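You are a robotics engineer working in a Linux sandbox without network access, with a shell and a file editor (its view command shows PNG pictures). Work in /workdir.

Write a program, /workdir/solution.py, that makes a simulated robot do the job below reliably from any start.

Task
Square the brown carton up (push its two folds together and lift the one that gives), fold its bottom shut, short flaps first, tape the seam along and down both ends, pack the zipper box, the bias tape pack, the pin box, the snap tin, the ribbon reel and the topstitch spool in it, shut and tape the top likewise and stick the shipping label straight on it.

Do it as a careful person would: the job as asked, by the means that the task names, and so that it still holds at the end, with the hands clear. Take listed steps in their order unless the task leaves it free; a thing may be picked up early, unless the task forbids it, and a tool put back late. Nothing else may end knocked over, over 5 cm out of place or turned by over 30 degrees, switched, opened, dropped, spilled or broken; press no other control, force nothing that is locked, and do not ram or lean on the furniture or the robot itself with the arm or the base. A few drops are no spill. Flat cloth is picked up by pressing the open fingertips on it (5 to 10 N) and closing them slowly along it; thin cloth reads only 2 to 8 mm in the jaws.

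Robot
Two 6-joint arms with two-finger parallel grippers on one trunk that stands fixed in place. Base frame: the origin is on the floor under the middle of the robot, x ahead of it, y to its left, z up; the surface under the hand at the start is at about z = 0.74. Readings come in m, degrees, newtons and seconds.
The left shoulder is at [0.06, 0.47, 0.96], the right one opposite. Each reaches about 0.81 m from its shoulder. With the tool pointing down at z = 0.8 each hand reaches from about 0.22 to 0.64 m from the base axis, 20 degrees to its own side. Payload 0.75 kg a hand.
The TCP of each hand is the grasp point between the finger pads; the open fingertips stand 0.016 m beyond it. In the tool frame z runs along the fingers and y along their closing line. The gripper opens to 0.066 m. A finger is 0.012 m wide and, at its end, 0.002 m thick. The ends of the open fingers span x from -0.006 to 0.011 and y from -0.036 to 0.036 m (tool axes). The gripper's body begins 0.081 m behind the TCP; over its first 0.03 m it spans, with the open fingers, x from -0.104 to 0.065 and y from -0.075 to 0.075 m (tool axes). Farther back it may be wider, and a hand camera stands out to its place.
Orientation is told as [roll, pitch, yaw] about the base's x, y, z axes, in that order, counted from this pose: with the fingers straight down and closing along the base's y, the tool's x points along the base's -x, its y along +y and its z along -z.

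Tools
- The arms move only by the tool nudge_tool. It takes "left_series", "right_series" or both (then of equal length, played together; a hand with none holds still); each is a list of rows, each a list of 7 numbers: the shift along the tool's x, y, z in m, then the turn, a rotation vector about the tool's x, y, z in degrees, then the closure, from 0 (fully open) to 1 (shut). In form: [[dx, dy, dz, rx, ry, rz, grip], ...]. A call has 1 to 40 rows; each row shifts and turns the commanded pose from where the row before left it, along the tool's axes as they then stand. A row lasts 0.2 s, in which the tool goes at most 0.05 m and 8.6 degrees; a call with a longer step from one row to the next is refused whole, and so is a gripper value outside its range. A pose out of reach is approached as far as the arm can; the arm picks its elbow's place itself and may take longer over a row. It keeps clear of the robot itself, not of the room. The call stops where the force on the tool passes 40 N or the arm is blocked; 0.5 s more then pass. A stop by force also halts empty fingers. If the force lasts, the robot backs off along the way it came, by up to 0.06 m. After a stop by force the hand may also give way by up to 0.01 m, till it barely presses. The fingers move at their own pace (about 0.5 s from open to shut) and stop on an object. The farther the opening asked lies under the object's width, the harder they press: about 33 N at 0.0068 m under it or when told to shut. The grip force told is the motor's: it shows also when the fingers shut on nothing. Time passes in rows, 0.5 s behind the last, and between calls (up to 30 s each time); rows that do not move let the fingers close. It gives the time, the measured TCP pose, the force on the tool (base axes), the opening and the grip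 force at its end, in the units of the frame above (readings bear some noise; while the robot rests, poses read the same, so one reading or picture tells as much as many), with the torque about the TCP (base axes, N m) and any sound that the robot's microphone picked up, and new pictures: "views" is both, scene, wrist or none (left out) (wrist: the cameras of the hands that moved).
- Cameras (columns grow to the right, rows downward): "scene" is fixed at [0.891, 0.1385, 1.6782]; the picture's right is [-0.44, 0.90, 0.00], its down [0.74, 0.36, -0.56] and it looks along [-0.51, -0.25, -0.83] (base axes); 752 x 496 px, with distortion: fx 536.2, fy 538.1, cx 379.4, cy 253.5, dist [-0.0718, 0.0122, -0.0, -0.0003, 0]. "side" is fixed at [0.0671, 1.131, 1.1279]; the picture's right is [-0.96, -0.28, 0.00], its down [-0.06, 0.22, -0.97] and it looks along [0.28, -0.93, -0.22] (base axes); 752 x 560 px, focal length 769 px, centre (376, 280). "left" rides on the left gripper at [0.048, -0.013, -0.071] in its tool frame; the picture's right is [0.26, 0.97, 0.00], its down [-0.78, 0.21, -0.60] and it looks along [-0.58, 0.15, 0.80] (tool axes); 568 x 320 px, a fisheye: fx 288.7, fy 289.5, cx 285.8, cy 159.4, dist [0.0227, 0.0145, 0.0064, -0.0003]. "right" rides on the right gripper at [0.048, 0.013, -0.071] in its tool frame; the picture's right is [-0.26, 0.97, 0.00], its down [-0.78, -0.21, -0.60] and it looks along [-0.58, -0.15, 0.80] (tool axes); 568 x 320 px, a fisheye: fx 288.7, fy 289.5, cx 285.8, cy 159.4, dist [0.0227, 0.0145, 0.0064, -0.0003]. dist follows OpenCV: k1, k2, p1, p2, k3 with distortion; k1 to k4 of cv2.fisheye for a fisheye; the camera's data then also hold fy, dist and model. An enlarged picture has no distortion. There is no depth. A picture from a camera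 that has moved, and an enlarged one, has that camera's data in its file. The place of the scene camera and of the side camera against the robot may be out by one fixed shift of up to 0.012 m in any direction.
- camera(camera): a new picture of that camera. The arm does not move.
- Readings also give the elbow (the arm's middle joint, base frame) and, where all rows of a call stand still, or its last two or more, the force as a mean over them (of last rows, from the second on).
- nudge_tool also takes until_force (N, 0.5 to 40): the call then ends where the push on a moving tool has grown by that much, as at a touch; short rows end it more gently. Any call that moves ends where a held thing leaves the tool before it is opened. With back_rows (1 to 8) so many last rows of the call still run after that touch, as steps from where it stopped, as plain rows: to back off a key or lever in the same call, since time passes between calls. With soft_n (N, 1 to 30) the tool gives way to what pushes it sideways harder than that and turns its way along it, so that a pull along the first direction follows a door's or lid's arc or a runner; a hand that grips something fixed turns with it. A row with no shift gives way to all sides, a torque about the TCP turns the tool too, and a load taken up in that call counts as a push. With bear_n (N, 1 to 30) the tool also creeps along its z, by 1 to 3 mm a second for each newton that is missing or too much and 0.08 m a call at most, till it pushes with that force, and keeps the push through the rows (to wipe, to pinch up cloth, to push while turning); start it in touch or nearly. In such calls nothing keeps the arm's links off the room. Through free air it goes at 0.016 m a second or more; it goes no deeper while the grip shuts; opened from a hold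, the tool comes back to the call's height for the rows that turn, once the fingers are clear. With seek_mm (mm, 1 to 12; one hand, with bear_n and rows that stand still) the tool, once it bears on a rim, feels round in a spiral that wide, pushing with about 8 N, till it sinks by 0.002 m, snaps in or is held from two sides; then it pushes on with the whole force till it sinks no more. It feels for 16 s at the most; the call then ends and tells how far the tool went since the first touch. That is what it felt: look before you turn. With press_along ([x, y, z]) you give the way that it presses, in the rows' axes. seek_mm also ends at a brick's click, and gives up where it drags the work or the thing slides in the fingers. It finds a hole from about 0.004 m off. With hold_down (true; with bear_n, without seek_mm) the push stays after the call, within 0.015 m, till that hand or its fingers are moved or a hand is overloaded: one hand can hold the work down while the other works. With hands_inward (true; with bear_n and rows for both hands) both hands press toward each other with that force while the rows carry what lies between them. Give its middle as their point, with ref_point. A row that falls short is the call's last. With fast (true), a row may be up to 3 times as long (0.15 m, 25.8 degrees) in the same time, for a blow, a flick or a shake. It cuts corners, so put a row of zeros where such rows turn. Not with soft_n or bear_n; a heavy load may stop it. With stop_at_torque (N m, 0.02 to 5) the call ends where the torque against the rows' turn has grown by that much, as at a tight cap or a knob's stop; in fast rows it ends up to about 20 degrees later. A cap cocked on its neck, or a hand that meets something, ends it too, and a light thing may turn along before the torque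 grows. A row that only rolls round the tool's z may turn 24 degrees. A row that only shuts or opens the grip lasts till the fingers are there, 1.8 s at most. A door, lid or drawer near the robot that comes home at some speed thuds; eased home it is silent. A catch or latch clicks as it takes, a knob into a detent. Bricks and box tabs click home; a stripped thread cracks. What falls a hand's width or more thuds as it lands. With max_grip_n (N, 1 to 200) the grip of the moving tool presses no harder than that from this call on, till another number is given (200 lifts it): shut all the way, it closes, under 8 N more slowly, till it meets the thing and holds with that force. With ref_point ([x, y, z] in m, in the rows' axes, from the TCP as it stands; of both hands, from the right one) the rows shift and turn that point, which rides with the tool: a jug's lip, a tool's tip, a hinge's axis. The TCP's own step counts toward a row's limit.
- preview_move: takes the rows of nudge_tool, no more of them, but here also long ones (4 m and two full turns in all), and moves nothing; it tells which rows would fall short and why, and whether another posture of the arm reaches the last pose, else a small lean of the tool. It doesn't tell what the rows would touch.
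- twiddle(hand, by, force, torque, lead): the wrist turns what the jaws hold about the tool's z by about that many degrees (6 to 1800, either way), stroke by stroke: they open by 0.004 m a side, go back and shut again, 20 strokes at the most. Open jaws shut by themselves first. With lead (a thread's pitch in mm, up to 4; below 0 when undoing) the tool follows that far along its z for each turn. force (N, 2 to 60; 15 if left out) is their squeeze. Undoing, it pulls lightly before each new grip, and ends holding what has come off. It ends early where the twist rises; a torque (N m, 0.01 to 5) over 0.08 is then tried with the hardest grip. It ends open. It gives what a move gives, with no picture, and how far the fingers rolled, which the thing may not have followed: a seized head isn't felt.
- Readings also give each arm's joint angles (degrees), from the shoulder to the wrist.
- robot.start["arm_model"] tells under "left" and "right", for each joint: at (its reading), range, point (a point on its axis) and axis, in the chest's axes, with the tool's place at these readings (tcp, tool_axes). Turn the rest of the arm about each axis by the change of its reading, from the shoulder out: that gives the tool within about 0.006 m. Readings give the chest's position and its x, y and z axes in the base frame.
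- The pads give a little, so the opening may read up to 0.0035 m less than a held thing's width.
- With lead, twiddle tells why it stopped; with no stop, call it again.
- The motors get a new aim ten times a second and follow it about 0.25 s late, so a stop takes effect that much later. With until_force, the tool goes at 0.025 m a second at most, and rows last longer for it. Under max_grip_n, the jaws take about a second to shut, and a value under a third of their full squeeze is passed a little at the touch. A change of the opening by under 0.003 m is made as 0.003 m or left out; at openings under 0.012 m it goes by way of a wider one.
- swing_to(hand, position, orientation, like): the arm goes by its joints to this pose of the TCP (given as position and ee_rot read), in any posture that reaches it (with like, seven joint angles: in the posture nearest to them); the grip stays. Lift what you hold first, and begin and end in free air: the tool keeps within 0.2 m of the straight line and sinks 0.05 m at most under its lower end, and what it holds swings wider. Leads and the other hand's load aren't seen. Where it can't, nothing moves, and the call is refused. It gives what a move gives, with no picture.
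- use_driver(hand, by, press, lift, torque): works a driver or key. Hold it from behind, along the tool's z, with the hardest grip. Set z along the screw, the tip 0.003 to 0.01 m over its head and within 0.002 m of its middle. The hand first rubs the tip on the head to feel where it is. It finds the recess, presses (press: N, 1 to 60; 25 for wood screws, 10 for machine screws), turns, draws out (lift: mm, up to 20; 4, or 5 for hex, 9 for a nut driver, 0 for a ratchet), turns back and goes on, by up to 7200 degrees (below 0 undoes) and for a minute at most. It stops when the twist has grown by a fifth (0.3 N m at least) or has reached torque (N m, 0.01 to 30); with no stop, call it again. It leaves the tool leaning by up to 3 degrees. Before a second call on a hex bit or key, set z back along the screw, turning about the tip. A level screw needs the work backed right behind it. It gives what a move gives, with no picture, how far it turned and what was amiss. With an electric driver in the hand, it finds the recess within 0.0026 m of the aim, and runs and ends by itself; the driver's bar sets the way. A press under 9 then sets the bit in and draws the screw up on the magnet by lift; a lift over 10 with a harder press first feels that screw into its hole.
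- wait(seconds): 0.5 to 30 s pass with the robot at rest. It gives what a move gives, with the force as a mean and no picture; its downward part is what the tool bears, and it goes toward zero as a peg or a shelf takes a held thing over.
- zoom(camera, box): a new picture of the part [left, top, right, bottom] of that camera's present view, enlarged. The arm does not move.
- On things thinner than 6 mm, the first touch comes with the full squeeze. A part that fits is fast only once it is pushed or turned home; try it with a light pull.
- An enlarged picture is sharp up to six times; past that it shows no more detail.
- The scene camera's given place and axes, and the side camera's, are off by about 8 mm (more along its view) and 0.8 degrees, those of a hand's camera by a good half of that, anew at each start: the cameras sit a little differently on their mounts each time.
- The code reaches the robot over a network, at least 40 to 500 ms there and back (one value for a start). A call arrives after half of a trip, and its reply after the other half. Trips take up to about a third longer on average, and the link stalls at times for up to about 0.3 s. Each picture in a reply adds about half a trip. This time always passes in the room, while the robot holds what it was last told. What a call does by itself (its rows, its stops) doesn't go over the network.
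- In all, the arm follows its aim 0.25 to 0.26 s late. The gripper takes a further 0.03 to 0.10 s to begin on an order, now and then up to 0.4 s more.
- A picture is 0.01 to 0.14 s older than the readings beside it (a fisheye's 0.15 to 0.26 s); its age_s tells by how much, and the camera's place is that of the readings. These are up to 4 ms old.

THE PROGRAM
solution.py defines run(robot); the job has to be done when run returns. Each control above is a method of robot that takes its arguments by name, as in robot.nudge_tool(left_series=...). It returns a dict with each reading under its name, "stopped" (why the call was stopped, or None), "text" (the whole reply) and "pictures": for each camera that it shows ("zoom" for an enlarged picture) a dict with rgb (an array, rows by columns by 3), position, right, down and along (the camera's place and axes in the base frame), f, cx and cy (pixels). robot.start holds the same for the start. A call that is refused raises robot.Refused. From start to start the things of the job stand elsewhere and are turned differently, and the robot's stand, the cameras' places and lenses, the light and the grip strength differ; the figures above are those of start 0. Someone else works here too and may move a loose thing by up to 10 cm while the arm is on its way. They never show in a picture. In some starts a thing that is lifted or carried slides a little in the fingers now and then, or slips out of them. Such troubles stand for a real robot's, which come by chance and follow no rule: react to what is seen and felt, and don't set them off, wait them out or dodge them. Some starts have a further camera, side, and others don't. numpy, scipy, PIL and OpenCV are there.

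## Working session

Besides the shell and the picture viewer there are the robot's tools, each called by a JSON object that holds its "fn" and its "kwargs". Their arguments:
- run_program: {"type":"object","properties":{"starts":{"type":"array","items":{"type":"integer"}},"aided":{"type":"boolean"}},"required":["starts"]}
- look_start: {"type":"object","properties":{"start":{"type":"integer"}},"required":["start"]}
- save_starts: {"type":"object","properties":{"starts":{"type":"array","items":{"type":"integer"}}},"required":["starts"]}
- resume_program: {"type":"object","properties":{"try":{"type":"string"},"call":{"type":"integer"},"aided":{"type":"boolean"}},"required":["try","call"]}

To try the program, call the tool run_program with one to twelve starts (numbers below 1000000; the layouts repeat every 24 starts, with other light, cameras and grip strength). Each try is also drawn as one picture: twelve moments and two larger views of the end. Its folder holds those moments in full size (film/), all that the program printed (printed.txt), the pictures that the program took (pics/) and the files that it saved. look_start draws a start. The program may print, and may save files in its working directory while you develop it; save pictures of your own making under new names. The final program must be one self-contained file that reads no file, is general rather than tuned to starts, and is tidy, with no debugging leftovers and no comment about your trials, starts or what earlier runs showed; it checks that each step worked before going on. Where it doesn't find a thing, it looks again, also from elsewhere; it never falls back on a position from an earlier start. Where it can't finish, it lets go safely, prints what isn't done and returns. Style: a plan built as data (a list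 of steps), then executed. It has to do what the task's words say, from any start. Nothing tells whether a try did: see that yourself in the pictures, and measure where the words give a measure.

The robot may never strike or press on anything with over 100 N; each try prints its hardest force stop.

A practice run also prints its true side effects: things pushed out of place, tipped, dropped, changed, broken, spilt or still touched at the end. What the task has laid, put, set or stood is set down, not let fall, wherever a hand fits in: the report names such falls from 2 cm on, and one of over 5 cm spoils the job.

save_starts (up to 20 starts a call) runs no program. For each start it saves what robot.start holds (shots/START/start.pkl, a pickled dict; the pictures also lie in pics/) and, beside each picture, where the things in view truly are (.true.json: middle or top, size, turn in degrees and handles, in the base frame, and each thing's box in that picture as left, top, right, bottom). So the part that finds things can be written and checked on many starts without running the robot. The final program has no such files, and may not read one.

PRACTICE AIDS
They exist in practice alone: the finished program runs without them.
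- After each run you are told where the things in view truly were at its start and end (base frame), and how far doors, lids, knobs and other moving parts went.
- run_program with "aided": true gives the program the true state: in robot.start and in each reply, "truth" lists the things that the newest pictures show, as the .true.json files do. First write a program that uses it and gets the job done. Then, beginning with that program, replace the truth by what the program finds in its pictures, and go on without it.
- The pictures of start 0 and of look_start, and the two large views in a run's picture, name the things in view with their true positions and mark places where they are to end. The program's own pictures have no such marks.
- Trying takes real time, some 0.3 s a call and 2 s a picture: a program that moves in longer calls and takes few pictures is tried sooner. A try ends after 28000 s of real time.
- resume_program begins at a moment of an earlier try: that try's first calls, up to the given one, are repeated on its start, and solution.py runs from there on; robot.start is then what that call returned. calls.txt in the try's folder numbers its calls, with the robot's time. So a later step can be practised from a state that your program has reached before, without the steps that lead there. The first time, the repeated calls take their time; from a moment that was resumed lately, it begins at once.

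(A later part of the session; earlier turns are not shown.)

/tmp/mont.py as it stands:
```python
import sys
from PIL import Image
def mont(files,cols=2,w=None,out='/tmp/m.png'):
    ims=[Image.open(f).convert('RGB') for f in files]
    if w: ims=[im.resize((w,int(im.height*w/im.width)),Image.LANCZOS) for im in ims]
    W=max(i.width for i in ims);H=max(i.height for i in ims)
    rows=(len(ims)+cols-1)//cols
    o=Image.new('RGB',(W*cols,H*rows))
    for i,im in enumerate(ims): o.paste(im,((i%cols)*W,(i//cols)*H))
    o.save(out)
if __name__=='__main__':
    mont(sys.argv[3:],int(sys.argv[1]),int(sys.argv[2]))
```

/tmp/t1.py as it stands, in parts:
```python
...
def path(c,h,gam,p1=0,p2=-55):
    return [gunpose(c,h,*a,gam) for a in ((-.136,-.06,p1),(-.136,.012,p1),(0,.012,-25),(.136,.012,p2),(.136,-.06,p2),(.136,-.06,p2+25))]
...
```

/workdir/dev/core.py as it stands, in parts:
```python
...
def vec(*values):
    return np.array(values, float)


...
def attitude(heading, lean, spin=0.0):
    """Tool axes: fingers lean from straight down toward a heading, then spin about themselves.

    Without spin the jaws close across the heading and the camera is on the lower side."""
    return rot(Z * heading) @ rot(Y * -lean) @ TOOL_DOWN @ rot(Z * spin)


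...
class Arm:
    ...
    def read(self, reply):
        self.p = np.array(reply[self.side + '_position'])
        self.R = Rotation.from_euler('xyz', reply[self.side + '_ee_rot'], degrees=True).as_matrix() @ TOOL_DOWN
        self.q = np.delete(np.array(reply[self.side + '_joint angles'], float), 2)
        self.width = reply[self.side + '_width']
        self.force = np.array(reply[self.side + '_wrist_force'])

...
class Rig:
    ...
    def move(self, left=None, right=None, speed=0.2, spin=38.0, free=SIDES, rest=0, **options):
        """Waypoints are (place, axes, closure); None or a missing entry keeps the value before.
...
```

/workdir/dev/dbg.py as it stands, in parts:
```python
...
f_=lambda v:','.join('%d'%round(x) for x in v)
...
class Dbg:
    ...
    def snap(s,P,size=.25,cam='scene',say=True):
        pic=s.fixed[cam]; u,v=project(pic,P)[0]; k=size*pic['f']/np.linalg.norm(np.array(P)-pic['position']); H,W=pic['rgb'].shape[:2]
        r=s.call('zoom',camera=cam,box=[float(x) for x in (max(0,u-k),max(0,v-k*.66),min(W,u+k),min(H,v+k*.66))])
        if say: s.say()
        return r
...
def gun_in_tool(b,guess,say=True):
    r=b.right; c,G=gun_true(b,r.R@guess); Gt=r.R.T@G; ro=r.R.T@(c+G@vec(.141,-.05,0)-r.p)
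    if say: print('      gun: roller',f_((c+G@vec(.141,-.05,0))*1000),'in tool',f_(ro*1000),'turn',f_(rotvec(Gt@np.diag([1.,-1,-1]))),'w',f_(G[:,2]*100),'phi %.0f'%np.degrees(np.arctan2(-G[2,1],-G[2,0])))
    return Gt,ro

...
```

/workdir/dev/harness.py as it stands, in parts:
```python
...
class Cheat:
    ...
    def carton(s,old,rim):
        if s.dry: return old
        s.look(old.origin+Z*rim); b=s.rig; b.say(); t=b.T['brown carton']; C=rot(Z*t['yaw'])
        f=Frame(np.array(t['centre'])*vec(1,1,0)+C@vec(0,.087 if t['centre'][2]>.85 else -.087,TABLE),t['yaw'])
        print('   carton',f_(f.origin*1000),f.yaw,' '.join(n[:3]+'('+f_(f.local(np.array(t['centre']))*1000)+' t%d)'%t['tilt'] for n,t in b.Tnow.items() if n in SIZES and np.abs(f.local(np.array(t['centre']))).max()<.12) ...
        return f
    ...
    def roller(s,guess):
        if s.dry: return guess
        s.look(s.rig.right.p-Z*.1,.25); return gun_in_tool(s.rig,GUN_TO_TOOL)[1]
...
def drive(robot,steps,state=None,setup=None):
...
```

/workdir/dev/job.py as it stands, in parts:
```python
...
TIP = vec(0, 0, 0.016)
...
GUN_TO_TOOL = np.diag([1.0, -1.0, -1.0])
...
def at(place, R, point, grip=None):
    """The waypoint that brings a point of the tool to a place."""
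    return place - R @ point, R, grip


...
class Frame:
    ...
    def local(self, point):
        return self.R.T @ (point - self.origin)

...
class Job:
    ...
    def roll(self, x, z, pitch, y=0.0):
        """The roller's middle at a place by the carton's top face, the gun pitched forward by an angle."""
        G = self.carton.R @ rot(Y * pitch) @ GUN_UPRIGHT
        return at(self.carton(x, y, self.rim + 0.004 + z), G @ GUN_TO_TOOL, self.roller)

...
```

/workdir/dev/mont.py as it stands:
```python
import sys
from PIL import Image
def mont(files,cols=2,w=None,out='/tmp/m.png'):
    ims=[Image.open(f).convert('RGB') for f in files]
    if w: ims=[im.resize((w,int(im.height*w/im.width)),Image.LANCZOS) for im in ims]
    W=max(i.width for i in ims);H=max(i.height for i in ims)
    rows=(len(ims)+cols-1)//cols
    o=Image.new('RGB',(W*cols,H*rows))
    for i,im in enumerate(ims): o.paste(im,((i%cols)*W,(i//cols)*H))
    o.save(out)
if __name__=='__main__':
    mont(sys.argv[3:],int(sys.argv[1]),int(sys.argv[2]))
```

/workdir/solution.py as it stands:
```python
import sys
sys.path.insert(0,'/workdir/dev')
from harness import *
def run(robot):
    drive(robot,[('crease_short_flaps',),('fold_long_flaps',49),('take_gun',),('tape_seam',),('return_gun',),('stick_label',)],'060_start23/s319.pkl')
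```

{"fn": "resume_program", "kwargs": {"try": "060_start23", "call": 319, "aided": true}}

```text
start 23: the program ran to its end; ended at 890 s after 101 calls; force stops 0; side effects: none; picture: runs/061_start23/film.png
truly, at the start (base frame, m): brown carton middle [0.477, -0.055, 0.742], turned -90.0 degrees; zipper box middle [0.337, 0.163, 0.754], turned -59.0 degrees; brown carton inside top [0.432, -0.055, 0.828], turned -90.0 degrees; bias tape pack middle [0.474, 0.132, 0.751], turned 70.0 degrees; pin box middle [0.558, 0.334, 0.752], turned 9.0 degrees; snap tin middle [0.445, 0.342, 0.755], turned 91.0 degrees; ribbon reel middle [0.467, 0.267, 0.754], turned 104.0 degrees; topstitch spool middle [0.377, 0.316, 0.768], turned 40.0 degrees; shipping label middle [0.672, 0.21, 0.815], turned -90.0 degrees; brown carton left bottom flap middle [0.387, -0.02, 0.749], turned to 0.0 degrees (shut 90.0, open 0.0); brown carton front bottom flap middle [0.383, -0.055, 0.742], turned to 0.0 degrees (shut 90.0, open 0.0); brown carton back bottom flap middle [0.383, -0.225, 0.752], turned to 0.0 degrees (shut 90.0, open 0.0); brown carton left wall middle [0.477, -0.02, 0.749], turned to 2.0 degrees (shut 90.0, open 0.0); brown carton right bottom flap middle [0.387, -0.26, 0.745], turned to -0.0 degrees (shut 90.0, open 0.0); brown carton back wall middle [0.477, -0.225, 0.752], turned to 178.0 degrees (shut 90.0, open 0.0); brown carton right wall middle [0.477, -0.26, 0.745], turned to 2.0 degrees (shut 90.0, open 0.0)
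truly, at the end (base frame, m): brown carton middle [0.415, -0.034, 0.792], turned -38.0 degrees; snap tin middle [0.284, -0.088, 0.762], turned -48.0 degrees; topstitch spool middle [0.394, -0.063, 0.803], turned 142.0 degrees; shipping label middle [0.382, -0.069, 0.845], turned -127.0 degrees; brown carton front top flap middle [0.388, -0.068, 0.843], turned to 90.3 degrees (shut 90.0, open 0.0); brown carton left top flap middle [0.302, -0.054, 0.837], turned to 92.8 degrees (shut 90.0, open 0.0); brown carton back top flap middle [0.338, -0.14, 0.843], turned to 90.2 degrees (shut 90.0, open 0.0); brown carton left wall middle [0.267, -0.028, 0.792], turned to 87.8 degrees (shut 90.0, open 0.0); brown carton right top flap middle [0.424, -0.154, 0.837], turned to 92.7 degrees (shut 90.0, open 0.0); brown carton left bottom flap middle [0.302, -0.054, 0.745], turned to 89.7 degrees (shut 90.0, open 0.0); brown carton back wall middle [0.312, -0.174, 0.792], turned to 92.2 degrees (shut 90.0, open 0.0); brown carton right wall middle [0.459, -0.18, 0.792], turned to 87.8 degrees (shut 90.0, open 0.0); brown carton right bottom flap middle [0.424, -0.154, 0.745], turned to 89.7 degrees (shut 90.0, open 0.0); red tape gun middle [0.517, -0.493, 0.769], turned 16.0 degrees; label feeder middle [0.698, 0.21, 0.777], turned -90.0 degrees
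truly, parts that move: brown carton left bottom flap turns from 90 (shut) to 0 (open) degrees: 0 at the start, 0 to 90 on the way, 89.7 at the end; brown carton front bottom flap turns from 90 (shut) to 0 (open) degrees: 0 at the start, 0 to 90.2 on the way, 90 at the end; brown carton back bottom flap turns from 90 (shut) to 0 (open) degrees: 0 at the start, 0 to 90.3 on the way, 90 at the end; brown carton left wall turns from 90 (shut) to 0 (open) degrees: 2 at the start, 2 to 87.8 on the way, 87.8 at the end; brown carton right bottom flap turns from 90 (shut) to 0 (open) degrees: -0 at the start, -0 to 90 on the way, 89.7 at the end; brown carton back wall turns from 90 (shut) to 0 (open) degrees: 178 at the start, 92.2 to 178 on the way, 92.2 at the end; brown carton right wall turns from 90 (shut) to 0 (open) degrees: 2 at the start, 2 to 87.8 on the way, 87.8 at the end; brown carton right top flap turns from 90 (shut) to 0 (open) degrees: -0 at the start, -0 to 168.3 on the way, 92.7 at the end
i -84
      true roller -83,24,13
== return_gun [] call 383 t=814
== stick_label [] call 388 t=833
   [397] T carton(474,-83,792 yaw -43.0 tilt 90) gun(517,-493,769 yaw 16.0 tilt 0)  bb=90 bt=90 rb=89 rt=92 rw=87
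   carton 415,-147,740 -43.0 zip(42,-35,45 t0) bia(7,-26,15 t0) pin(55,-27,19 t0) sna(-68,-37,22 t180) rib(4,47,18 t0) top(3,52,63 t55)
[401]over l p=419,-102,908 e=0,0,0 r=0,0,0 F=1,0,0 w=0
[401] r p=431,-186,934 e=0,0,0 r=0,0,0 F=4,2,0 w=66
   [402] T carton(474,-83,792 yaw -43.0 tilt 90)  bt=90 ft=90 lb=89 lt=92 lw=87 rt=92 rw=87
      {'name': 'shipping label', 'centre': [0.445, -0.122, 0.892], 'size': [0.092, 0.114, 0.0], 'yaw': -130.0, 'tilt': 32, 'foot_top_z': [0.863, 0.921]}
[404]touch l p=414,-96,875 e=0,0,0 r=0,0,0 F=1,-3,1 w=0
[404] r p=431,-186,934 e=-1,0,0 r=0,0,0 F=3,3,0 w=66
   [405] T carton(474,-83,792 yaw -43.0 tilt 90)  bt=90 fb=90 ft=90 lb=89 lt=92 lw=87 rt=92
      {'name': 'shipping label', 'centre': [0.443, -0.118, 0.866], 'size': [0.092, 0.114, 0.0], 'yaw': -130.0, 'tilt': 23, 'foot_top_z': [0.845, 0.887]}
[407]low l p=411,-94,861 e=0,0,0 r=0,0,0 F=2,-1,1 w=0
[407] r p=431,-186,934 e=-1,0,0 r=0,0,0 F=2,2,-1 w=66
   [408] T carton(474,-83,792 yaw -43.0 tilt 90)  bt=90 fb=90 ft=90 lb=89 lt=92 lw=87 rt=92
      {'name': 'shipping label', 'centre': [0.441, -0.118, 0.859], 'size': [0.092, 0.114, 0.0], 'yaw': -131.0, 'tilt': 15, 'foot_top_z': [0.845, 0.873]}
[410]press l p=411,-93,859 e=0,1,-2 r=1,0,0 F=2,-2,0 w=0
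[410] r p=470,-139,855 e=5,6,22 r=2,-2,0 F=-6,-4,19 w=0
   [411] T carton(475,-82,792 yaw -42.0 tilt 90)  bt=90 fb=90 ft=90 lb=89 lt=92 lw=87 rt=92 rw=87
      {'name': 'shipping label', 'centre': [0.441, -0.116, 0.858], 'size': [0.092, 0.114, 0.0], 'yaw': -131.0, 'tilt': 22, 'foot_top_z': [0.844, 0.871]}
[414]free l p=361,-22,923 e=0,0,0 r=0,0,0 F=1,-3,-2 w=16
[414] r p=470,-138,854 e=5,6,21 r=2,-2,0 F=-6,-5,20 w=0
   [415] T carton(475,-82,792 yaw -42.0 tilt 90)  bt=90 fb=90 ft=90 lt=92 rb=89 rt=92 rw=87
      {'name': 'shipping label', 'centre': [0.44, -0.115, 0.851], 'size': [0.092, 0.114, 0.0], 'yaw': -131.0, 'tilt': 12, 'foot_top_z': [0.844, 0.858]}
[418]smooth l p=360,-21,924 e=-1,1,1 r=0,0,0 F=1,-3,-2 w=16
[418] r p=365,-292,986 e=0,0,0 r=0,0,0 F=4,2,0 w=0
   [419] T carton(415,-34,792 yaw -38.0 tilt 90)  bt=90 fb=90 ft=90 lb=89 lt=92 lw=87 rt=92
      {'name': 'shipping label', 'centre': [0.382, -0.069, 0.845], 'size': [0.092, 0.114, 0.0], 'yaw': -127.0, 'tilt': 0, 'foot_top_z': [0.844, 0.845]}
== end call 420
```

```bash
cd /workdir; sed -n '1,/== return_gun/p' runs/061_start23/printed.txt | cut -c1-200 | grep -v '^\[.*\] *[a-z]* l p'; P=runs/061_start23/pics; ls $P/*.png | xargs -n1 basename | tr '\n' ' '
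```

```text
== crease_short_flaps [] call 319 t=682
   [320] T carton(485,-81,792 yaw -45.0 tilt 90)  bb=90 bt=-49 ft=-47 lt=56 rb=90 rt=59 rw=87
   carton 423,-143,740 -45.0 zip(11,-37,43 t4) bia(-23,-27,18 t6) pin(35,-27,19 t7) sna(2,-30,71 t4) rib(4,48,18 t0) top(3,50,64 t51)
[322] r p=508,-209,808 e=-1,1,2 r=0,0,0 F=0,1,4 w=66
   [323] T carton(485,-81,792 yaw -45.0 tilt 90)  bb=90 bt=-49 fb=90 ft=-47 rb=90 rt=128 rw=87
   [324] T carton(485,-81,792 yaw -45.0 tilt 90)  bb=90 bt=-49 fb=90 ft=-47 rb=90 rt=128 rw=87
   carton 423,-143,740 -45.0 zip(11,-37,43 t4) bia(-23,-27,18 t6) pin(35,-27,19 t7) sna(2,-30,71 t4) rib(4,48,18 t0) top(3,50,64 t51)
   STOP 325 stopped in row 8 (right hand): the held thing left the tool; the commanded pose is now the measured one
[325] r p=519,-222,805 e=0,0,0 r=0,0,0 F=-2,-2,0 w=11
   [326] T carton(486,-85,792 yaw -45.0 tilt 90)  bb=90 bt=-49 fb=90 ft=-47 rb=90 rt=168 rw=87
   [327] T carton(486,-85,792 yaw -45.0 tilt 90)  bb=90 bt=-49 fb=90 ft=-47 rb=90 rt=168 rw=87
   carton 424,-147,740 -45.0 zip(13,-35,43 t5) bia(-23,-26,18 t6) pin(35,-27,19 t7) sna(0,-29,71 t5) rib(4,48,18 t0) top(3,52,64 t53)
[328] r p=514,-211,815 e=2,3,9 r=1,-1,0 F=5,3,-1 w=66
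   [329] T carton(486,-85,792 yaw -45.0 tilt 90)  bb=90 bt=-49 fb=90 ft=-47 rb=89 rt=123 rw=87
   [330] T carton(486,-85,792 yaw -45.0 tilt 90)  bb=90 bt=-49 fb=90 ft=-47 rb=89 rt=123 rw=87
   carton 424,-147,740 -45.0 zip(13,-35,43 t5) bia(-23,-26,17 t6) pin(35,-27,19 t7) sna(0,-29,71 t5) rib(4,48,18 t0) top(3,52,64 t53)
[333] r p=356,-55,810 e=0,3,4 r=0,-1,0 F=1,1,6 w=66
   [334] T carton(486,-85,792 yaw -45.0 tilt 90)  bb=90 bt=-49 fb=90 ft=-47 lb=89 lt=129 lw=87
   [335] T carton(486,-85,792 yaw -45.0 tilt 90)  bb=90 bt=-49 fb=90 ft=-47 lb=89 lt=129 lw=87
   carton 424,-147,740 -45.0 zip(13,-35,43 t5) bia(-23,-26,17 t6) pin(35,-27,19 t7) sna(0,-29,71 t5) rib(4,48,18 t0) top(3,52,64 t53)
   STOP 336 stopped in row 9 (right hand): the held thing left the tool; the commanded pose is now the measured one
[336] r p=348,-46,807 e=0,0,0 r=0,0,0 F=-1,-1,0 w=13
   [337] T carton(482,-79,792 yaw -45.0 tilt 90)  bb=90 bt=-49 fb=90 ft=-47 lb=89 lt=165 lw=87
   [338] T carton(481,-80,792 yaw -45.0 tilt 90)  bb=90 bt=-49 fb=90 ft=-47 lb=89 lt=165 lw=87
   carton 419,-142,740 -45.0 zip(17,-35,43 t6) bia(-17,-26,17 t5) pin(34,-26,19 t6) sna(-69,-37,35 t143) rib(4,48,18 t0) top(3,52,63 t54)
[339] r p=355,-52,814 e=3,2,8 r=1,0,0 F=3,4,-1 w=66
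   [340] T carton(481,-80,792 yaw -45.0 tilt 90)  bb=90 bt=-49 fb=90 ft=-47 lb=89 lt=123 lw=87
   [341] T carton(481,-80,792 yaw -45.0 tilt 90)  bb=90 bt=-49 fb=90 ft=-47 lb=89 lt=122 lw=87
   carton 419,-142,740 -45.0 zip(42,-35,45 t0) bia(8,-26,15 t0) pin(56,-25,19 t0) sna(-28,-35,50 t98) rib(4,48,18 t0) top(3,52,63 t54)
== fold_long_flaps [49] call 342 t=710
   [343] T carton(481,-79,792 yaw -45.0 tilt 90)  bt=-49 fb=90 ft=-47 lb=89 lt=93 lw=87 rt=92
   carton 419,-141,740 -45.0 zip(43,-35,45 t0) bia(9,-27,15 t0) pin(57,-26,19 t0) sna(-67,-37,22 t180) rib(4,47,18 t0) top(4,51,63 t54)
[347] r p=372,-214,884 e=0,2,1 r=0,0,0 F=5,4,2 w=3
   [348] T carton(476,-76,792 yaw -42.0 tilt 90)  bb=90 bt=0 ft=8 lt=92 lw=87 rt=92 rw=87
[351] r p=366,-223,948 e=0,0,0 r=0,0,0 F=0,0,-2 w=46
   [352] T carton(478,-80,792 yaw -42.0 tilt 90)  bt=-10 fb=90 ft=90 lb=89 lt=92 lw=87 rt=92
   [356] T carton(478,-80,792 yaw -42.0 tilt 90)  bb=90 bt=90 ft=90 lt=92 lw=87 rt=92 rw=87
   carton 420,-145,740 -42.0 zip(40,-36,45 t0) bia(6,-27,15 t0) pin(54,-27,19 t0) sna(-70,-35,22 t180) rib(4,47,18 t0) top(2,51,63 t55)
[359] r p=387,-235,901 e=0,0,0 r=0,0,0 F=3,2,-1 w=0
   [360] T carton(475,-84,792 yaw -43.0 tilt 90)  bt=89 fb=90 ft=90 lb=89 lt=92 lw=87 rt=92
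== take_gun [] call 360 t=742
== tape_seam [] call 369 t=769
      gun: roller 534,-255,776 in tool 203,30,-10 turn -1,5,-1 w -62,-78,5 phi 43
   NOTE 372 heard: rip
      roller 124,-3,-19 [372] r p=510,-230,826 e=7,-9,-14 r=-2,-1,-1 F=6,-2,-8 w=23
   [373] T carton(475,-84,792 yaw -43.0 tilt 90) gun(619,-312,894 yaw 144.0 tilt 87)  bt=89 ft=90 lb=89 lt=92 lw=87 rt=92
      gun: roller 525,-237,806 in tool 207,5,-5 turn 0,3,-9 w -65,-76,5 phi 34
      true roller 139,2,-39
   NOTE 374 heard: snap, rip, rip, rip
      roller 29,4,-7 [374] r p=444,-161,838 e=10,-3,7 r=0,-2,0 F=3,0,-1 w=28
   [375] T carton(475,-84,792 yaw -43.0 tilt 90) gun(463,-164,1001 yaw -40.0 tilt 89)  bt=90 ft=90 lb=89 lt=92 lw=87 rt=92
      gun: roller 495,-192,858 in tool 197,-31,1 turn -5,0,-22 w -62,-79,2 phi -36
      true roller 88,15,13
   NOTE 378 heard: snap
      roller -95,5,-18 [378] r p=353,-77,827 e=7,0,3 r=0,-1,0 F=0,-3,0 w=25
   [379] T carton(474,-83,792 yaw -43.0 tilt 90) gun(307,-23,975 yaw -39.0 tilt 90)  bt=90 fb=90 ft=90 lb=89 lt=92 lw=87 rt=92
      gun: roller 378,-80,856 in tool 195,-4,5 turn -3,-2,-14 w -62,-78,0 phi -57
      true roller -75,20,11
      roller -94,7,-43 [380] r p=355,-77,802 e=12,-2,17 r=-2,-4,0 F=-1,0,5 w=26
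   [381] T carton(474,-83,792 yaw -43.0 tilt 90) gun(268,12,923 yaw -38.0 tilt 90)  bt=90 fb=90 ft=90 lb=89 lt=92 lw=87 rt=92
      gun: roller 374,-71,858 in tool 188,-25,8 turn -2,-3,-19 w -62,-79,0 phi -84
      true roller -83,24,13
== return_gun [] call 383 t=814
385_zoom.png 389_zoom.png 390_zoom.png 392_zoom.png 393_zoom.png 395_zoom.png 396_zoom.png 400_zoom.png 401_zoom.png 403_zoom.png 404_zoom.png 406_zoom.png 407_zoom.png 409_zoom.png 415_zoom.png 419_zoom.png 423_zoom.png 427_zoom.png 428_zoom.png 439_zoom.png 441_zoom.png 443_zoom.png 447_zoom.png 450_zoom.png 461_left.png 463_left.png 467_zoom.png 472_zoom.png 473_left.png 475_zoom.png 476_left.png 478_zoom.png 479_left.png 481_zoom.png 482_left.png 485_zoom.png 486_left.png 489_zoom.png 490_left.png 
```

```bash
cd /workdir; sed -n '6,40p' runs/050_start23/solution.py; cut -c1-200 runs/050_start23/printed.txt | head -60; echo ------; cut -c1-200 runs/054_start23/printed.txt | head -30
```

```text
def run(robot):
    b=begin(robot,'gunup'); L,Rr=b.left,b.right; Rr.weight=.6
    geom.PAY['right']=(geom.GUN-GRIP)@GT
    C=rot(Z*-38); c=vec(.455,-.137,.934)
    def ro(x,z,phi=-10): return at(c+C@vec(x,0,z),C@rot(Y*phi)@UP@b.Gt.T,b.ro)
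    def rep(t,cam=True):
        print(t,'roller',f_(C.T@(Rr.p+Rr.R@b.ro-c)*1000),end=' '); b.rep('right',t,None,b.ro,q=True)
        if cam: b.snap(c+C@vec(.12,0,-.02),.12); gun_in_tool(b,b.Gt)
    for phi,d in ((-5,.014),(10,.008),(22,.008),(34,.008),(45,.008)):
        b.move(right=ro(.155,-.055,phi),speed=.1,free=())
        b.move(right=[ro(.137-d,-.055,phi),ro(.137-d,-.01,phi)],speed=.04,free=()); txt=b.reply['text']; rep(str(phi))
        if 'rip' in txt.replace('grip',''): break
    print({k:v for k,v in b.reply.items() if k not in('text','pictures','truth') and not k.startswith(('left','right','chest'))})
    b.move(right=[ro(.124+.005*cosd(a),-.004+.007*sind(a),phi) for a in (30,60,90)]+[ro(.09,.002,phi/2),ro(.02,.002,-12)],speed=.04,free=()); rep('top')
    b.c,b.C=c,C; b.save('top1')
-5 roller 133,-1,-16 [120]-5 r p=560,-220,918 e=8,-7,-6 r=-1,-1,0 F=2,-1,-8 w=22 q=11,12,103,-61,-47,48
   [121] T carton(400,-204,876 yaw -37.0 tilt 90) gun(588,-241,1063 yaw -41.0 tilt 90)  bb=90 fb=89 lb=94 lw=87 rb=96
      gun: roller 563,-220,917 in tool 202,31,5 turn 0,2,-3 w -63,-77,0 phi -7
10 roller 133,1,-17 [123]10 r p=560,-218,917 e=3,-2,-7 r=-1,0,0 F=1,-1,-7 w=22 q=6,19,95,-66,-50,69
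   [124] T carton(399,-204,876 yaw -37.0 tilt 90) gun(621,-264,1045 yaw 146.0 tilt 89)  bb=90 fb=89 lb=94 lw=87 rb=96
      gun: roller 551,-247,914 in tool 200,23,-25 turn -23,7,-2 w -27,-96,2 phi 9
22 roller 132,0,-17 [126]22 r p=559,-218,917 e=2,-2,-7 r=0,0,0 F=1,-2,-6 w=22 q=3,25,89,-68,-53,82
   [127] T carton(399,-204,876 yaw -37.0 tilt 90) gun(641,-281,1024 yaw 144.0 tilt 89)  bb=90 fb=89 lb=94 lw=87 rb=96
      gun: roller 563,-222,911 in tool 204,26,3 turn 0,2,-3 w -62,-78,2 phi 21
34 roller 132,-1,-18 [129]34 r p=559,-219,916 e=2,-2,-8 r=-1,0,0 F=2,-1,-7 w=22 q=0,32,84,-70,-55,94
   [130] T carton(399,-204,876 yaw -37.0 tilt 90) gun(657,-294,998 yaw 144.0 tilt 89)  bb=90 fb=89 lb=94 lw=87 rb=96
      gun: roller 561,-223,908 in tool 204,26,1 turn -1,3,-2 w -60,-80,2 phi 34
45 roller 132,0,-19 [132]45 r p=560,-218,915 e=3,-2,-9 r=-1,0,0 F=2,-1,-6 w=22 q=-1,38,79,-70,-56,104
   [133] T carton(399,-204,876 yaw -37.0 tilt 90) gun(669,-302,971 yaw 143.0 tilt 88)  bb=90 fb=89 lb=94 lw=87 rb=96
      gun: roller 564,-219,905 in tool 204,25,5 turn 1,2,-2 w -63,-77,3 phi 44
{'stopped': None, 't': 275.1}
   NOTE 134 heard: rip, rip, rip
top roller 22,4,9 [135]top r p=475,-148,943 e=4,1,7 r=0,-1,0 F=4,0,0 w=22 q=29,-2,117,-42,-36,27
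   [136] T carton(399,-204,876 yaw -37.0 tilt 90) gun(486,-164,1089 yaw -40.0 tilt 89)  bb=90 fb=90 lb=94 lw=87 rb=96
      gun: roller 471,-156,940 in tool 203,32,-6 turn -3,4,-3 w -59,-81,2 phi -13
SAVED top1 at call 136
------
[138]anchor l p=479,-82,938 e=4,-8,49 r=-4,-2,0 F=-2,2,18 w=0
   NOTE 139 heard: rip, rip, rip, rip, rip
end roller -94,3,-3 [139]end r p=380,-77,931 e=7,-1,11 r=0,-2,0 F=-1,-4,1 w=22 q=70,1,123,26,-40,-63
   [140] T carton(402,-200,876 yaw -37.0 tilt 90) gun(321,-33,1074 yaw -36.0 tilt 90)  bb=90 fb=90 lb=94 lw=87 rb=96
      gun: roller 376,-73,941 in tool 193,27,-3 turn -3,2,-5 w -59,-81,0 phi -47
SAVED top2 at call 140
   NOTE 141 heard: rip, rip, rip
leg roller -110,2,-69 [141]leg r p=366,-68,865 e=-4,5,-4 r=1,1,1 F=-3,2,-2 w=22 q=79,18,124,29,-58,-76
[141]anchor l p=481,-83,938 e=6,-8,49 r=-5,-2,0 F=-2,2,18 w=0
SAVED leg2 at call 141
-50 roller -110,0,-74 [142]-50 r p=365,-69,860 e=-2,2,-9 r=0,1,0 F=-2,4,-7 w=22 q=75,13,125,26,-53,-64
-40 roller -114,0,-71 [143]-40 r p=362,-68,863 e=-5,3,-6 r=0,1,1 F=-1,5,-5 w=22 q=70,8,126,22,-48,-53
-30 roller -122,2,-65 [144]-30 r p=357,-61,869 e=-10,10,0 r=1,1,2 F=-4,8,-2 w=22 q=66,4,127,15,-45,-38
off roller -171,1,-63 [145]off r p=317,-33,871 e=-1,1,-3 r=0,0,0 F=0,-4,-3 w=22 q=78,9,122,33,-48,-57
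   NOTE 146 heard: snap
up roller -190,2,96 [146]up r p=303,-20,1030 e=2,2,-4 r=0,0,0 F=-1,1,-6 w=22 q=67,-8,106,58,-17,-65
   [147] T carton(410,-206,876 yaw -35.0 tilt 90) gun(316,-29,1181 yaw -61.0 tilt 86)  bb=90 fb=90 lb=94 lw=87 rb=96
      gun: roller 286,-20,1035 in tool 196,42,-15 turn -2,6,0 w -59,-81,7 phi -8
   [149] T carton(410,-206,876 yaw -35.0 tilt 90) gun(317,-29,1185 yaw -58.0 tilt 87)  bb=90 fb=90 lb=94 lw=87
```

```bash
cd /workdir; P=runs/061_start23/pics; python3 dev/mont.py 3 520 $P/441_zoom.png $P/443_zoom.png $P/447_zoom.png $P/450_zoom.png $P/475_zoom.png $P/478_zoom.png $P/481_zoom.png $P/485_zoom.png $P/489_zoom.png
```

```text
(no output)
```

View /tmp/m.png

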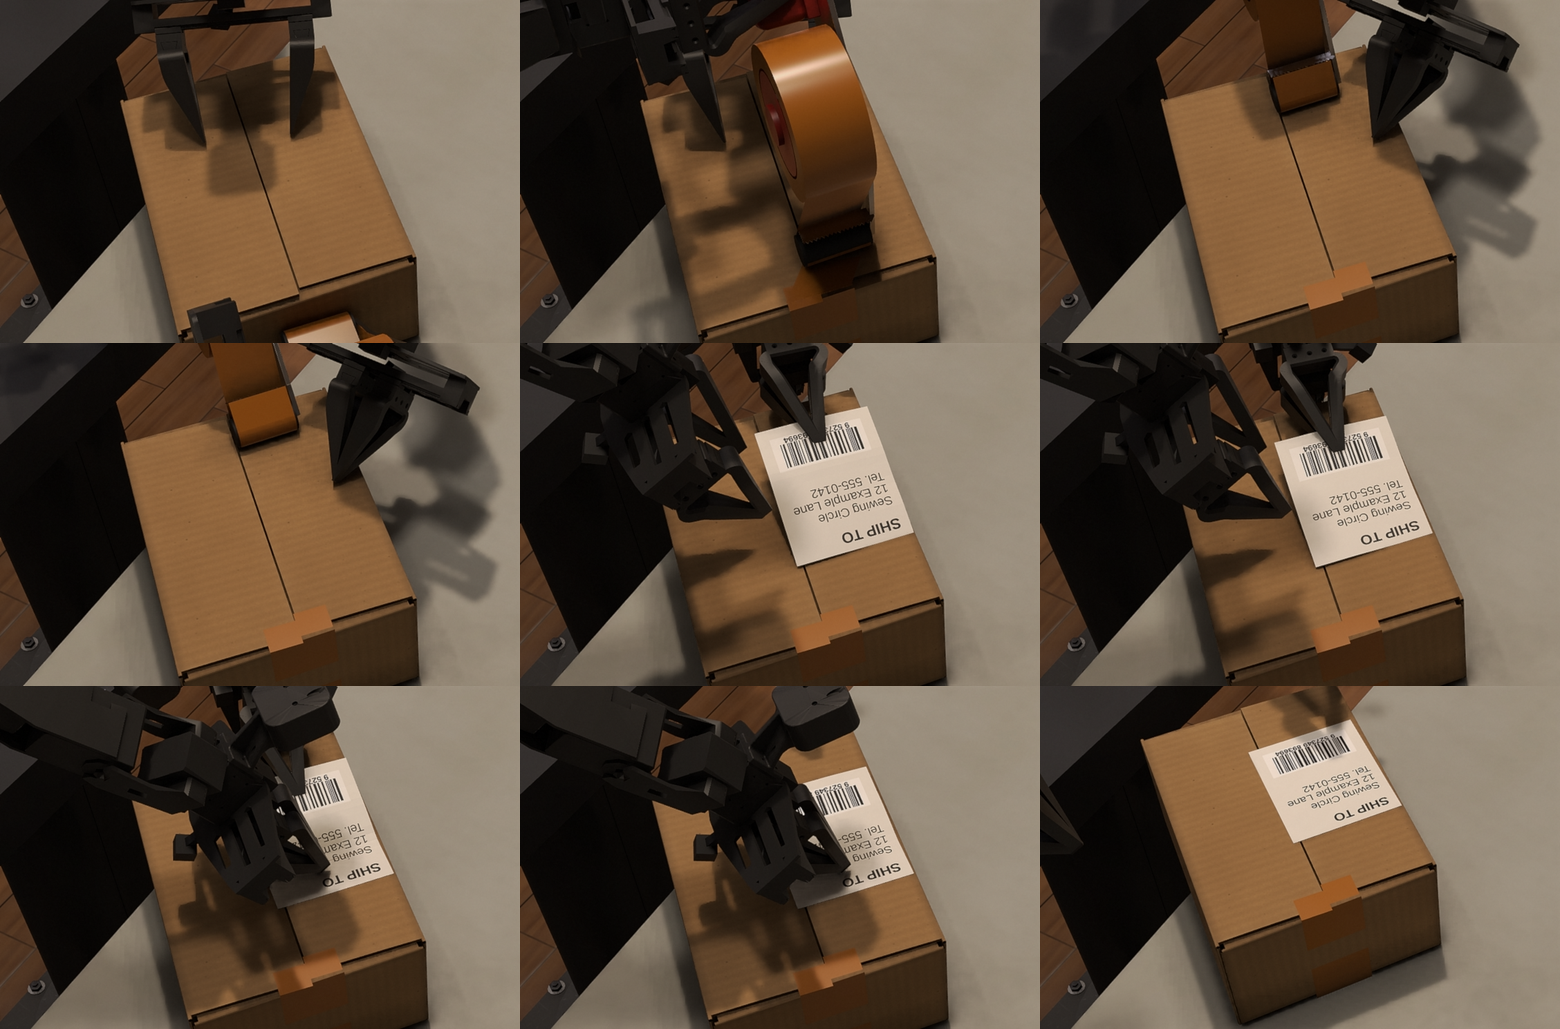

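```bash
cd /workdir
cat > solution.py <<'E'
import sys
sys.path.insert(0,'/workdir/dev')
from harness import *
def tape(j):
    rig=j.rig
    rig.move(right=[j.roll(0.2, -0.04, 0, -0.08), j.roll(0.17, -0.05, 20), j.roll(0.16, -0.055, 45)],speed=0.12, free=())
    j.roller = j.eyes.roller(j.roller)
    def go(*P):
        rig.move(right=[j.roll(*p) for p in P],speed=.04,free=())
        if j.eyes.dry: return
        rig.snap(j.carton(.1,0,.1),.13,say=False); G,ro=gun_in_tool(rig,GUN_TO_TOOL,False); r=j.right; L=lambda v:f_((j.carton.local(r.p+r.R@v)-Z*(j.rim+.004))*1000)
        w=j.carton.R.T@r.R@G
        print(f_(np.array(P[-1])*(1000,1000,1)),'read',L(j.roller),'true',L(ro),'phi %.0f'%np.degrees(np.arctan2(-w[2,1],-w[2,0])),'axis',f_(w[:,2]*57),'F',f_(j.carton.R.T@r.force),'w%.0f'%(r.width*1000))
    go((.129,-.055,45)); go((.129,-.02,45)); go((.129,-.005,45)); go((.128,.004,45),(.124,.008,45)); go((.112,.008,36)); go((.1,.007,28)); go((.09,.007,22)); go((.06,.007,5)); go((.02,.005,-12))
Job.tape=tape
def run(robot):
    drive(robot,[('tape',)],'061_start23/s369.pkl')
E
python3 dev/dry.py 23 2>&1 | cut -c1-200
```

```text
== tape [] call 369 t=0
   near [14, 9] hands=32@12/13
== end call 379
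dry ok, t=21
```

{"fn": "resume_program", "kwargs": {"try": "061_start23", "call": 369, "aided": true}}

```text
start 23: the program ran to its end; ended at 794 s after 20 calls; force stops 0; side effects: parcel back top is still touched; parcel front top is still touched; parcel gun is still touched; picture: runs/062_start23/film.png
truly, at the start (base frame, m): brown carton middle [0.477, -0.055, 0.742], turned -90.0 degrees; zipper box middle [0.337, 0.163, 0.754], turned -59.0 degrees; brown carton inside top [0.432, -0.055, 0.828], turned -90.0 degrees; bias tape pack middle [0.474, 0.132, 0.751], turned 70.0 degrees; pin box middle [0.558, 0.334, 0.752], turned 9.0 degrees; snap tin middle [0.445, 0.342, 0.755], turned 91.0 degrees; ribbon reel middle [0.467, 0.267, 0.754], turned 104.0 degrees; topstitch spool middle [0.377, 0.316, 0.768], turned 40.0 degrees; shipping label middle [0.672, 0.21, 0.815], turned -90.0 degrees; brown carton left bottom flap middle [0.387, -0.02, 0.749], turned to 0.0 degrees (shut 90.0, open 0.0); brown carton front bottom flap middle [0.383, -0.055, 0.742], turned to 0.0 degrees (shut 90.0, open 0.0); brown carton back bottom flap middle [0.383, -0.225, 0.752], turned to 0.0 degrees (shut 90.0, open 0.0); brown carton left wall middle [0.477, -0.02, 0.749], turned to 2.0 degrees (shut 90.0, open 0.0); brown carton right bottom flap middle [0.387, -0.26, 0.745], turned to -0.0 degrees (shut 90.0, open 0.0); brown carton back wall middle [0.477, -0.225, 0.752], turned to 178.0 degrees (shut 90.0, open 0.0); brown carton right wall middle [0.477, -0.26, 0.745], turned to 2.0 degrees (shut 90.0, open 0.0)
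truly, at the end (base frame, m): brown carton middle [0.475, -0.084, 0.792], turned -43.0 degrees; zipper box middle [0.421, -0.202, 0.785], turned 50.0 degrees; pin box middle [0.438, -0.205, 0.759], turned 51.0 degrees; snap tin middle [0.34, -0.128, 0.762], turned -53.0 degrees; topstitch spool middle [0.452, -0.112, 0.803], turned 137.0 degrees; shipping label middle [0.672, 0.21, 0.815], turned -90.0 degrees; brown carton left top flap middle [0.361, -0.095, 0.837], turned to 92.9 degrees (shut 90.0, open 0.0); brown carton front top flap middle [0.445, -0.116, 0.843], turned to 90.4 degrees (shut 90.0, open 0.0); brown carton back top flap middle [0.391, -0.184, 0.844], turned to 89.3 degrees (shut 90.0, open 0.0); red tape gun middle [0.452, -0.155, 1.006], turned -38.0 degrees; brown carton left wall middle [0.328, -0.067, 0.792], turned to 87.8 degrees (shut 90.0, open 0.0); brown carton left bottom flap middle [0.361, -0.096, 0.745], turned to 89.7 degrees (shut 90.0, open 0.0); brown carton back wall middle [0.361, -0.216, 0.792], turned to 92.2 degrees (shut 90.0, open 0.0); brown carton right top flap middle [0.475, -0.205, 0.837], turned to 92.7 degrees (shut 90.0, open 0.0); brown carton front bottom flap middle [0.445, -0.116, 0.742], turned to 90.0 degrees (shut 90.0, open 0.0); brown carton back bottom flap middle [0.391, -0.184, 0.742], turned to 90.0 degrees (shut 90.0, open 0.0)
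truly, parts that move: brown carton left bottom flap turns from 90 (shut) to 0 (open) degrees: 0 at the start, 0 to 89.9 on the way, 89.7 at the end; brown carton front bottom flap turns from 90 (shut) to 0 (open) degrees: 0 at the start, 0 to 90.2 on the way, 90 at the end; brown carton back bottom flap turns from 90 (shut) to 0 (open) degrees: 0 at the start, 0 to 90.2 on the way, 90 at the end; brown carton left wall turns from 90 (shut) to 0 (open) degrees: 2 at the start, 2 to 87.8 on the way, 87.8 at the end; brown carton right bottom flap turns from 90 (shut) to 0 (open) degrees: -0 at the start, -0 to 90 on the way, 89.9 at the end; brown carton back wall turns from 90 (shut) to 0 (open) degrees: 178 at the start, 92.2 to 178 on the way, 92.2 at the end; brown carton right wall turns from 90 (shut) to 0 (open) degrees: 2 at the start, 2 to 87.8 on the way, 87.8 at the end; brown carton right top flap turns from 90 (shut) to 0 (open) degrees: 59.7 at the start, 59.7 to 168.3 on the way, 92.7 at the end
== tape [] call 369 t=769
      gun: roller 534,-255,776 in tool 203,30,-10 turn -1,5,-1 w -62,-78,5 phi 43
129,-55,45 read 138,-2,-65 true 139,-2,-68 phi 42 axis 3,-57,3 F 6,3,-8 w22
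129,-20,45 read 137,-2,-31 true 139,-2,-35 phi 41 axis 3,-57,3 F 6,3,-7 w22
129,-5,45 read 136,-1,-17 true 139,-2,-21 phi 41 axis 3,-57,3 F 7,3,-7 w22
124,8,45 read 135,-2,-4 true 139,-1,-9 phi 40 axis 2,-57,3 F 6,3,-7 w22
   NOTE 380 heard: rip
112,8,36 read 126,-2,-2 true 137,2,-13 phi 27 axis 1,-57,3 F 9,3,-7 w23
100,7,28 read 115,-3,-2 true 139,7,-18 phi 15 axis -3,-57,3 F 9,4,-6 w24
90,7,22 read 106,-3,-3 true 138,3,-18 phi 7 axis 2,-57,2 F 8,3,-6 w24
   NOTE 386 heard: rip
60,7,5 read 81,-1,3 true 134,9,4 phi -18 axis 2,-57,1 F 7,4,-4 w26
   NOTE 388 heard: snap
20,5,-12 read 25,5,12 true 19,13,12 phi -15 axis 2,-57,0 F 2,2,-1 w22
== end call 389
```

```bash
cd /workdir; P=runs/062_start23/pics; python3 dev/mont.py 3 520 $(ls $P/*zoom.png | tail -6)
```

```text
(no output)
```

View /tmp/m.png

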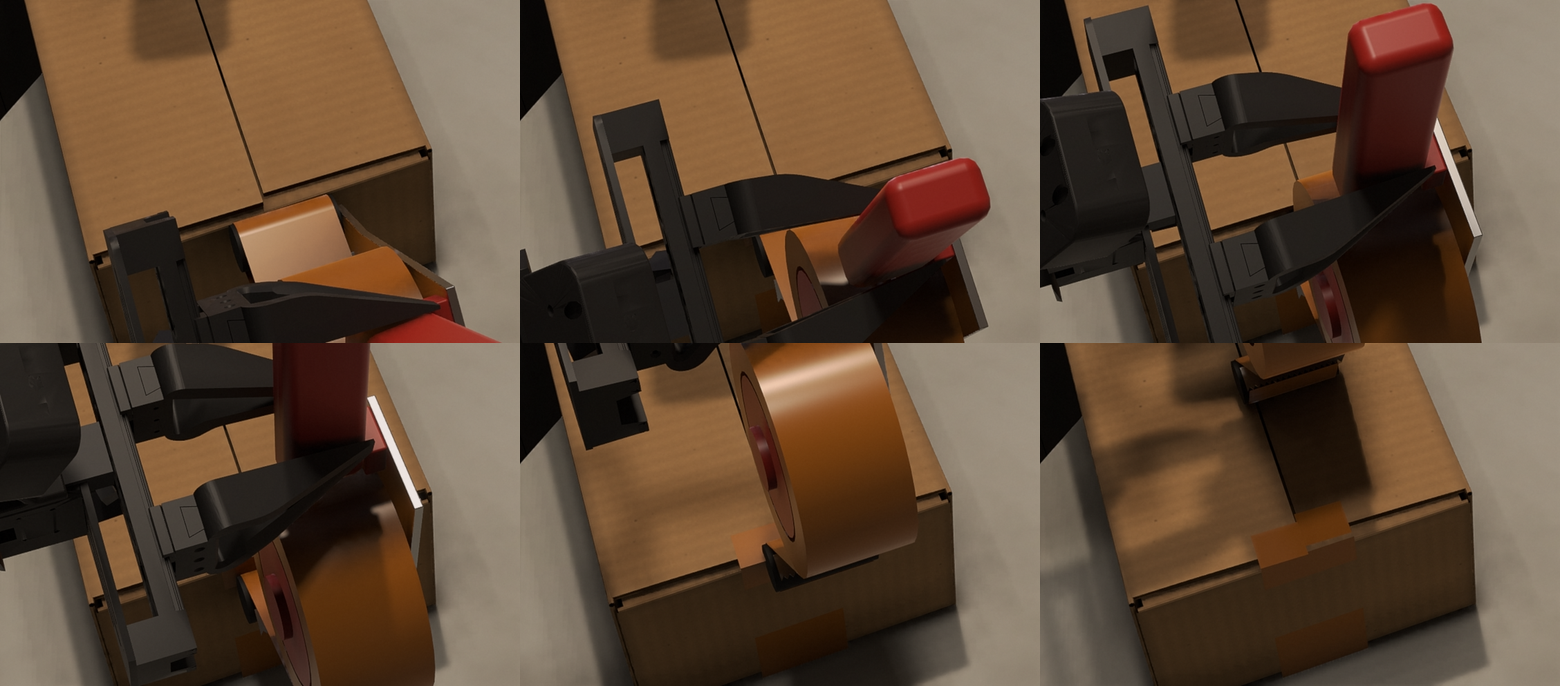

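```bash
cd /workdir; python3 - <<'E'
s=open('solution.py').read()
a=s.index("    go((.129,-.055,45))"); b=s.index("Job.tape")
s=s[:a]+"""    go((.114,-.045,45)); go((.114,-.005,45)); go((.122,.008,45)); go((.131,.018,43),(.131,.03,38)); go((.118,.022,30),(.112,-.002,25)); go((.09,-.003,12),(.02,-.003,-15))
    R = j.carton.R @ attitude(-53, 50)
    rig.move(left=[at(j.carton(-0.05, 0, j.rim + 0.045), j.left.goal[1], TIP, 0), at(j.carton(-0.04, 0.06, j.rim + 0.045), R, TIP, 1)], speed=0.08)
    rig.move(left=at(j.carton(-0.02, 0.062, j.rim - 0.036), R, TIP, 1), speed=0.05, free=())
    go((-.05,-.009,-27),(-.1,-.011,-40)); go((-.125,-.009,-48),(-.134,-.006,-55)); go((-.11,-.014,-60)); go((-.104,-.06,-60))
    rig.move(right=[j.roll(-0.108, -0.06, -45), j.roll(-0.155, -0.055, -35), j.roll(-0.17, 0.1, -10)], speed=0.08, free=())
    rig.move(left=[at(j.carton(-0.02, 0.07, j.rim + 0.06), R, TIP, 1), (vec(0.42, 0.25, 1.05), R)], speed=0.15)
    if not j.eyes.dry: rig.snap(j.carton(0,0,.1),.2); rig.snap(j.carton(0,0,.05),.2,'side')
"""+s[b:]
s=s.replace("rig.snap(j.carton(.1,0,.1),.13,say=False)","rig.snap(j.carton(P[-1][0],0,.1),.15,say=False)")
open('solution.py','w').write(s)
E
python3 dev/dry.py 23 2>&1 | cut -c1-200
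```

```text
== tape [] call 369 t=0
   near [14, 9] hands=19@28/29
   near [24, 16] l.tip/box=-9@0/11 l.finger/box=3@0/11 hands=19@2/11
   near [24, 17] l.tip/box=-30@8/9 l.finger/box=-20@8/9 l.rail/box=11@8/9
   near [18, 9] r.rail/robot=-2@5/6
   near [24, 19] r.rail/robot=12@0/17
   near [24, 20] l.rail/box=12@0/17 l.tip/box=-28@0/17 l.finger/box=-18@0/17
== end call 384
dry ok, t=45
```

{"fn": "resume_program", "kwargs": {"try": "061_start23", "call": 369, "aided": true}}

```text
start 23: the program ran to its end; ended at 821 s after 28 calls; force stops 0; side effects: parcel gun is still touched; picture: runs/063_start23/film.png
truly, at the start (base frame, m): brown carton middle [0.477, -0.055, 0.742], turned -90.0 degrees; zipper box middle [0.337, 0.163, 0.754], turned -59.0 degrees; brown carton inside top [0.432, -0.055, 0.828], turned -90.0 degrees; bias tape pack middle [0.474, 0.132, 0.751], turned 70.0 degrees; pin box middle [0.558, 0.334, 0.752], turned 9.0 degrees; snap tin middle [0.445, 0.342, 0.755], turned 91.0 degrees; ribbon reel middle [0.467, 0.267, 0.754], turned 104.0 degrees; topstitch spool middle [0.377, 0.316, 0.768], turned 40.0 degrees; shipping label middle [0.672, 0.21, 0.815], turned -90.0 degrees; brown carton left bottom flap middle [0.387, -0.02, 0.749], turned to 0.0 degrees (shut 90.0, open 0.0); brown carton front bottom flap middle [0.383, -0.055, 0.742], turned to 0.0 degrees (shut 90.0, open 0.0); brown carton back bottom flap middle [0.383, -0.225, 0.752], turned to 0.0 degrees (shut 90.0, open 0.0); brown carton left wall middle [0.477, -0.02, 0.749], turned to 2.0 degrees (shut 90.0, open 0.0); brown carton right bottom flap middle [0.387, -0.26, 0.745], turned to -0.0 degrees (shut 90.0, open 0.0); brown carton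 back wall middle [0.477, -0.225, 0.752], turned to 178.0 degrees (shut 90.0, open 0.0); brown carton right wall middle [0.477, -0.26, 0.745], turned to 2.0 degrees (shut 90.0, open 0.0)
truly, at the end (base frame, m): brown carton middle [0.473, -0.083, 0.792], turned -42.0 degrees; zipper box middle [0.421, -0.201, 0.785], turned 50.0 degrees; topstitch spool middle [0.451, -0.111, 0.803], turned 138.0 degrees; shipping label middle [0.672, 0.21, 0.815], turned -90.0 degrees; red tape gun middle [0.313, -0.028, 1.094], turned -37.0 degrees; brown carton left top flap middle [0.36, -0.095, 0.837], turned to 92.9 degrees (shut 90.0, open 0.0); brown carton front top flap middle [0.45, -0.108, 0.869], turned to 52.3 degrees (shut 90.0, open 0.0); brown carton back top flap middle [0.383, -0.191, 0.871], turned to 50.2 degrees (shut 90.0, open 0.0); brown carton left wall middle [0.327, -0.067, 0.792], turned to 87.8 degrees (shut 90.0, open 0.0); label feeder middle [0.698, 0.21, 0.777], turned -90.0 degrees; brown carton right top flap middle [0.474, -0.203, 0.837], turned to 92.7 degrees (shut 90.0, open 0.0); brown carton back wall middle [0.361, -0.215, 0.792], turned to 92.2 degrees (shut 90.0, open 0.0); brown carton left bottom flap middle [0.36, -0.095, 0.745], turned to 89.7 degrees (shut 90.0, open 0.0); brown carton front bottom flap middle [0.444, -0.115, 0.742], turned to 90.0 degrees (shut 90.0, open 0.0)
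truly, parts that move: brown carton left bottom flap turns from 90 (shut) to 0 (open) degrees: 0 at the start, 0 to 89.8 on the way, 89.7 at the end; brown carton front bottom flap turns from 90 (shut) to 0 (open) degrees: 0 at the start, 0 to 90 on the way, 90 at the end; brown carton back bottom flap turns from 90 (shut) to 0 (open) degrees: 0 at the start, 0 to 90 on the way, 90 at the end; brown carton left wall turns from 90 (shut) to 0 (open) degrees: 2 at the start, 2 to 87.8 on the way, 87.8 at the end; brown carton right bottom flap turns from 90 (shut) to 0 (open) degrees: -0 at the start, -0 to 89.8 on the way, 89.7 at the end; brown carton back wall turns from 90 (shut) to 0 (open) degrees: 178 at the start, 92.2 to 178 on the way, 92.2 at the end; brown carton right wall turns from 90 (shut) to 0 (open) degrees: 2 at the start, 2 to 87.8 on the way, 87.8 at the end; brown carton left top flap turns from 90 (shut) to 0 (open) degrees: 92.9 at the start, 92.9 to 92.9 on the way, 92.9 at the end
== tape [] call 369 t=769
      gun: roller 534,-255,776 in tool 203,30,-10 turn -1,5,-1 w -62,-78,5 phi 43
   NOTE 372 heard: rip
114,-45,45 read 128,-1,-56 true 138,-1,-70 phi 36 axis 2,-57,3 F 7,3,-7 w23
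114,-5,45 read 125,-2,-18 true 139,1,-36 phi 35 axis 2,-57,3 F 7,3,-7 w23
122,8,45 read 127,-2,0 true 137,6,-16 phi 38 axis 1,-57,3 F 1,0,-7 w23
131,30,38 read 132,0,22 true 136,12,13 phi 34 axis 1,-57,1 F 3,3,-6 w22
112,-2,25 read 121,5,12 true 119,15,11 phi 23 axis 0,-57,-1 F 8,3,2 w22
   NOTE 382 heard: snap
20,-3,-15 read 28,8,8 true 19,15,12 phi -18 axis 1,-57,0 F 3,5,1 w22
-100,-11,-40 read -91,8,0 true -96,19,12 phi -47 axis 2,-57,0 F 2,-3,2 w22
-134,-6,-55 read -132,3,-12 true -148,15,-8 phi -56 axis 1,-57,0 F 3,-3,-3 w22
-110,-14,-60 read -115,4,-19 true -136,14,-21 phi -59 axis 2,-57,0 F -4,0,0 w22
-104,-60,-60 read -108,3,-66 true -134,11,-75 phi -56 axis 2,-57,1 F -2,-4,1 w23
   [396] T carton(473,-83,792 yaw -42.0 tilt 90) gun(313,-28,1094 yaw -37.0 tilt 90)  bt=50 ft=52 lb=89 lt=92 lw=87 rt=92
   [397] T carton(473,-83,792 yaw -42.0 tilt 90) gun(313,-28,1094 yaw -37.0 tilt 90)  bt=50 fb=90 ft=52 lb=89 lt=92 lw=87 rt=92
== end call 397
```

```bash
cd /workdir; P=runs/063_start23/pics; python3 dev/mont.py 3 520 $(ls $P/*zoom.png | tail -11 | head -9)
```

```text
(no output)
```

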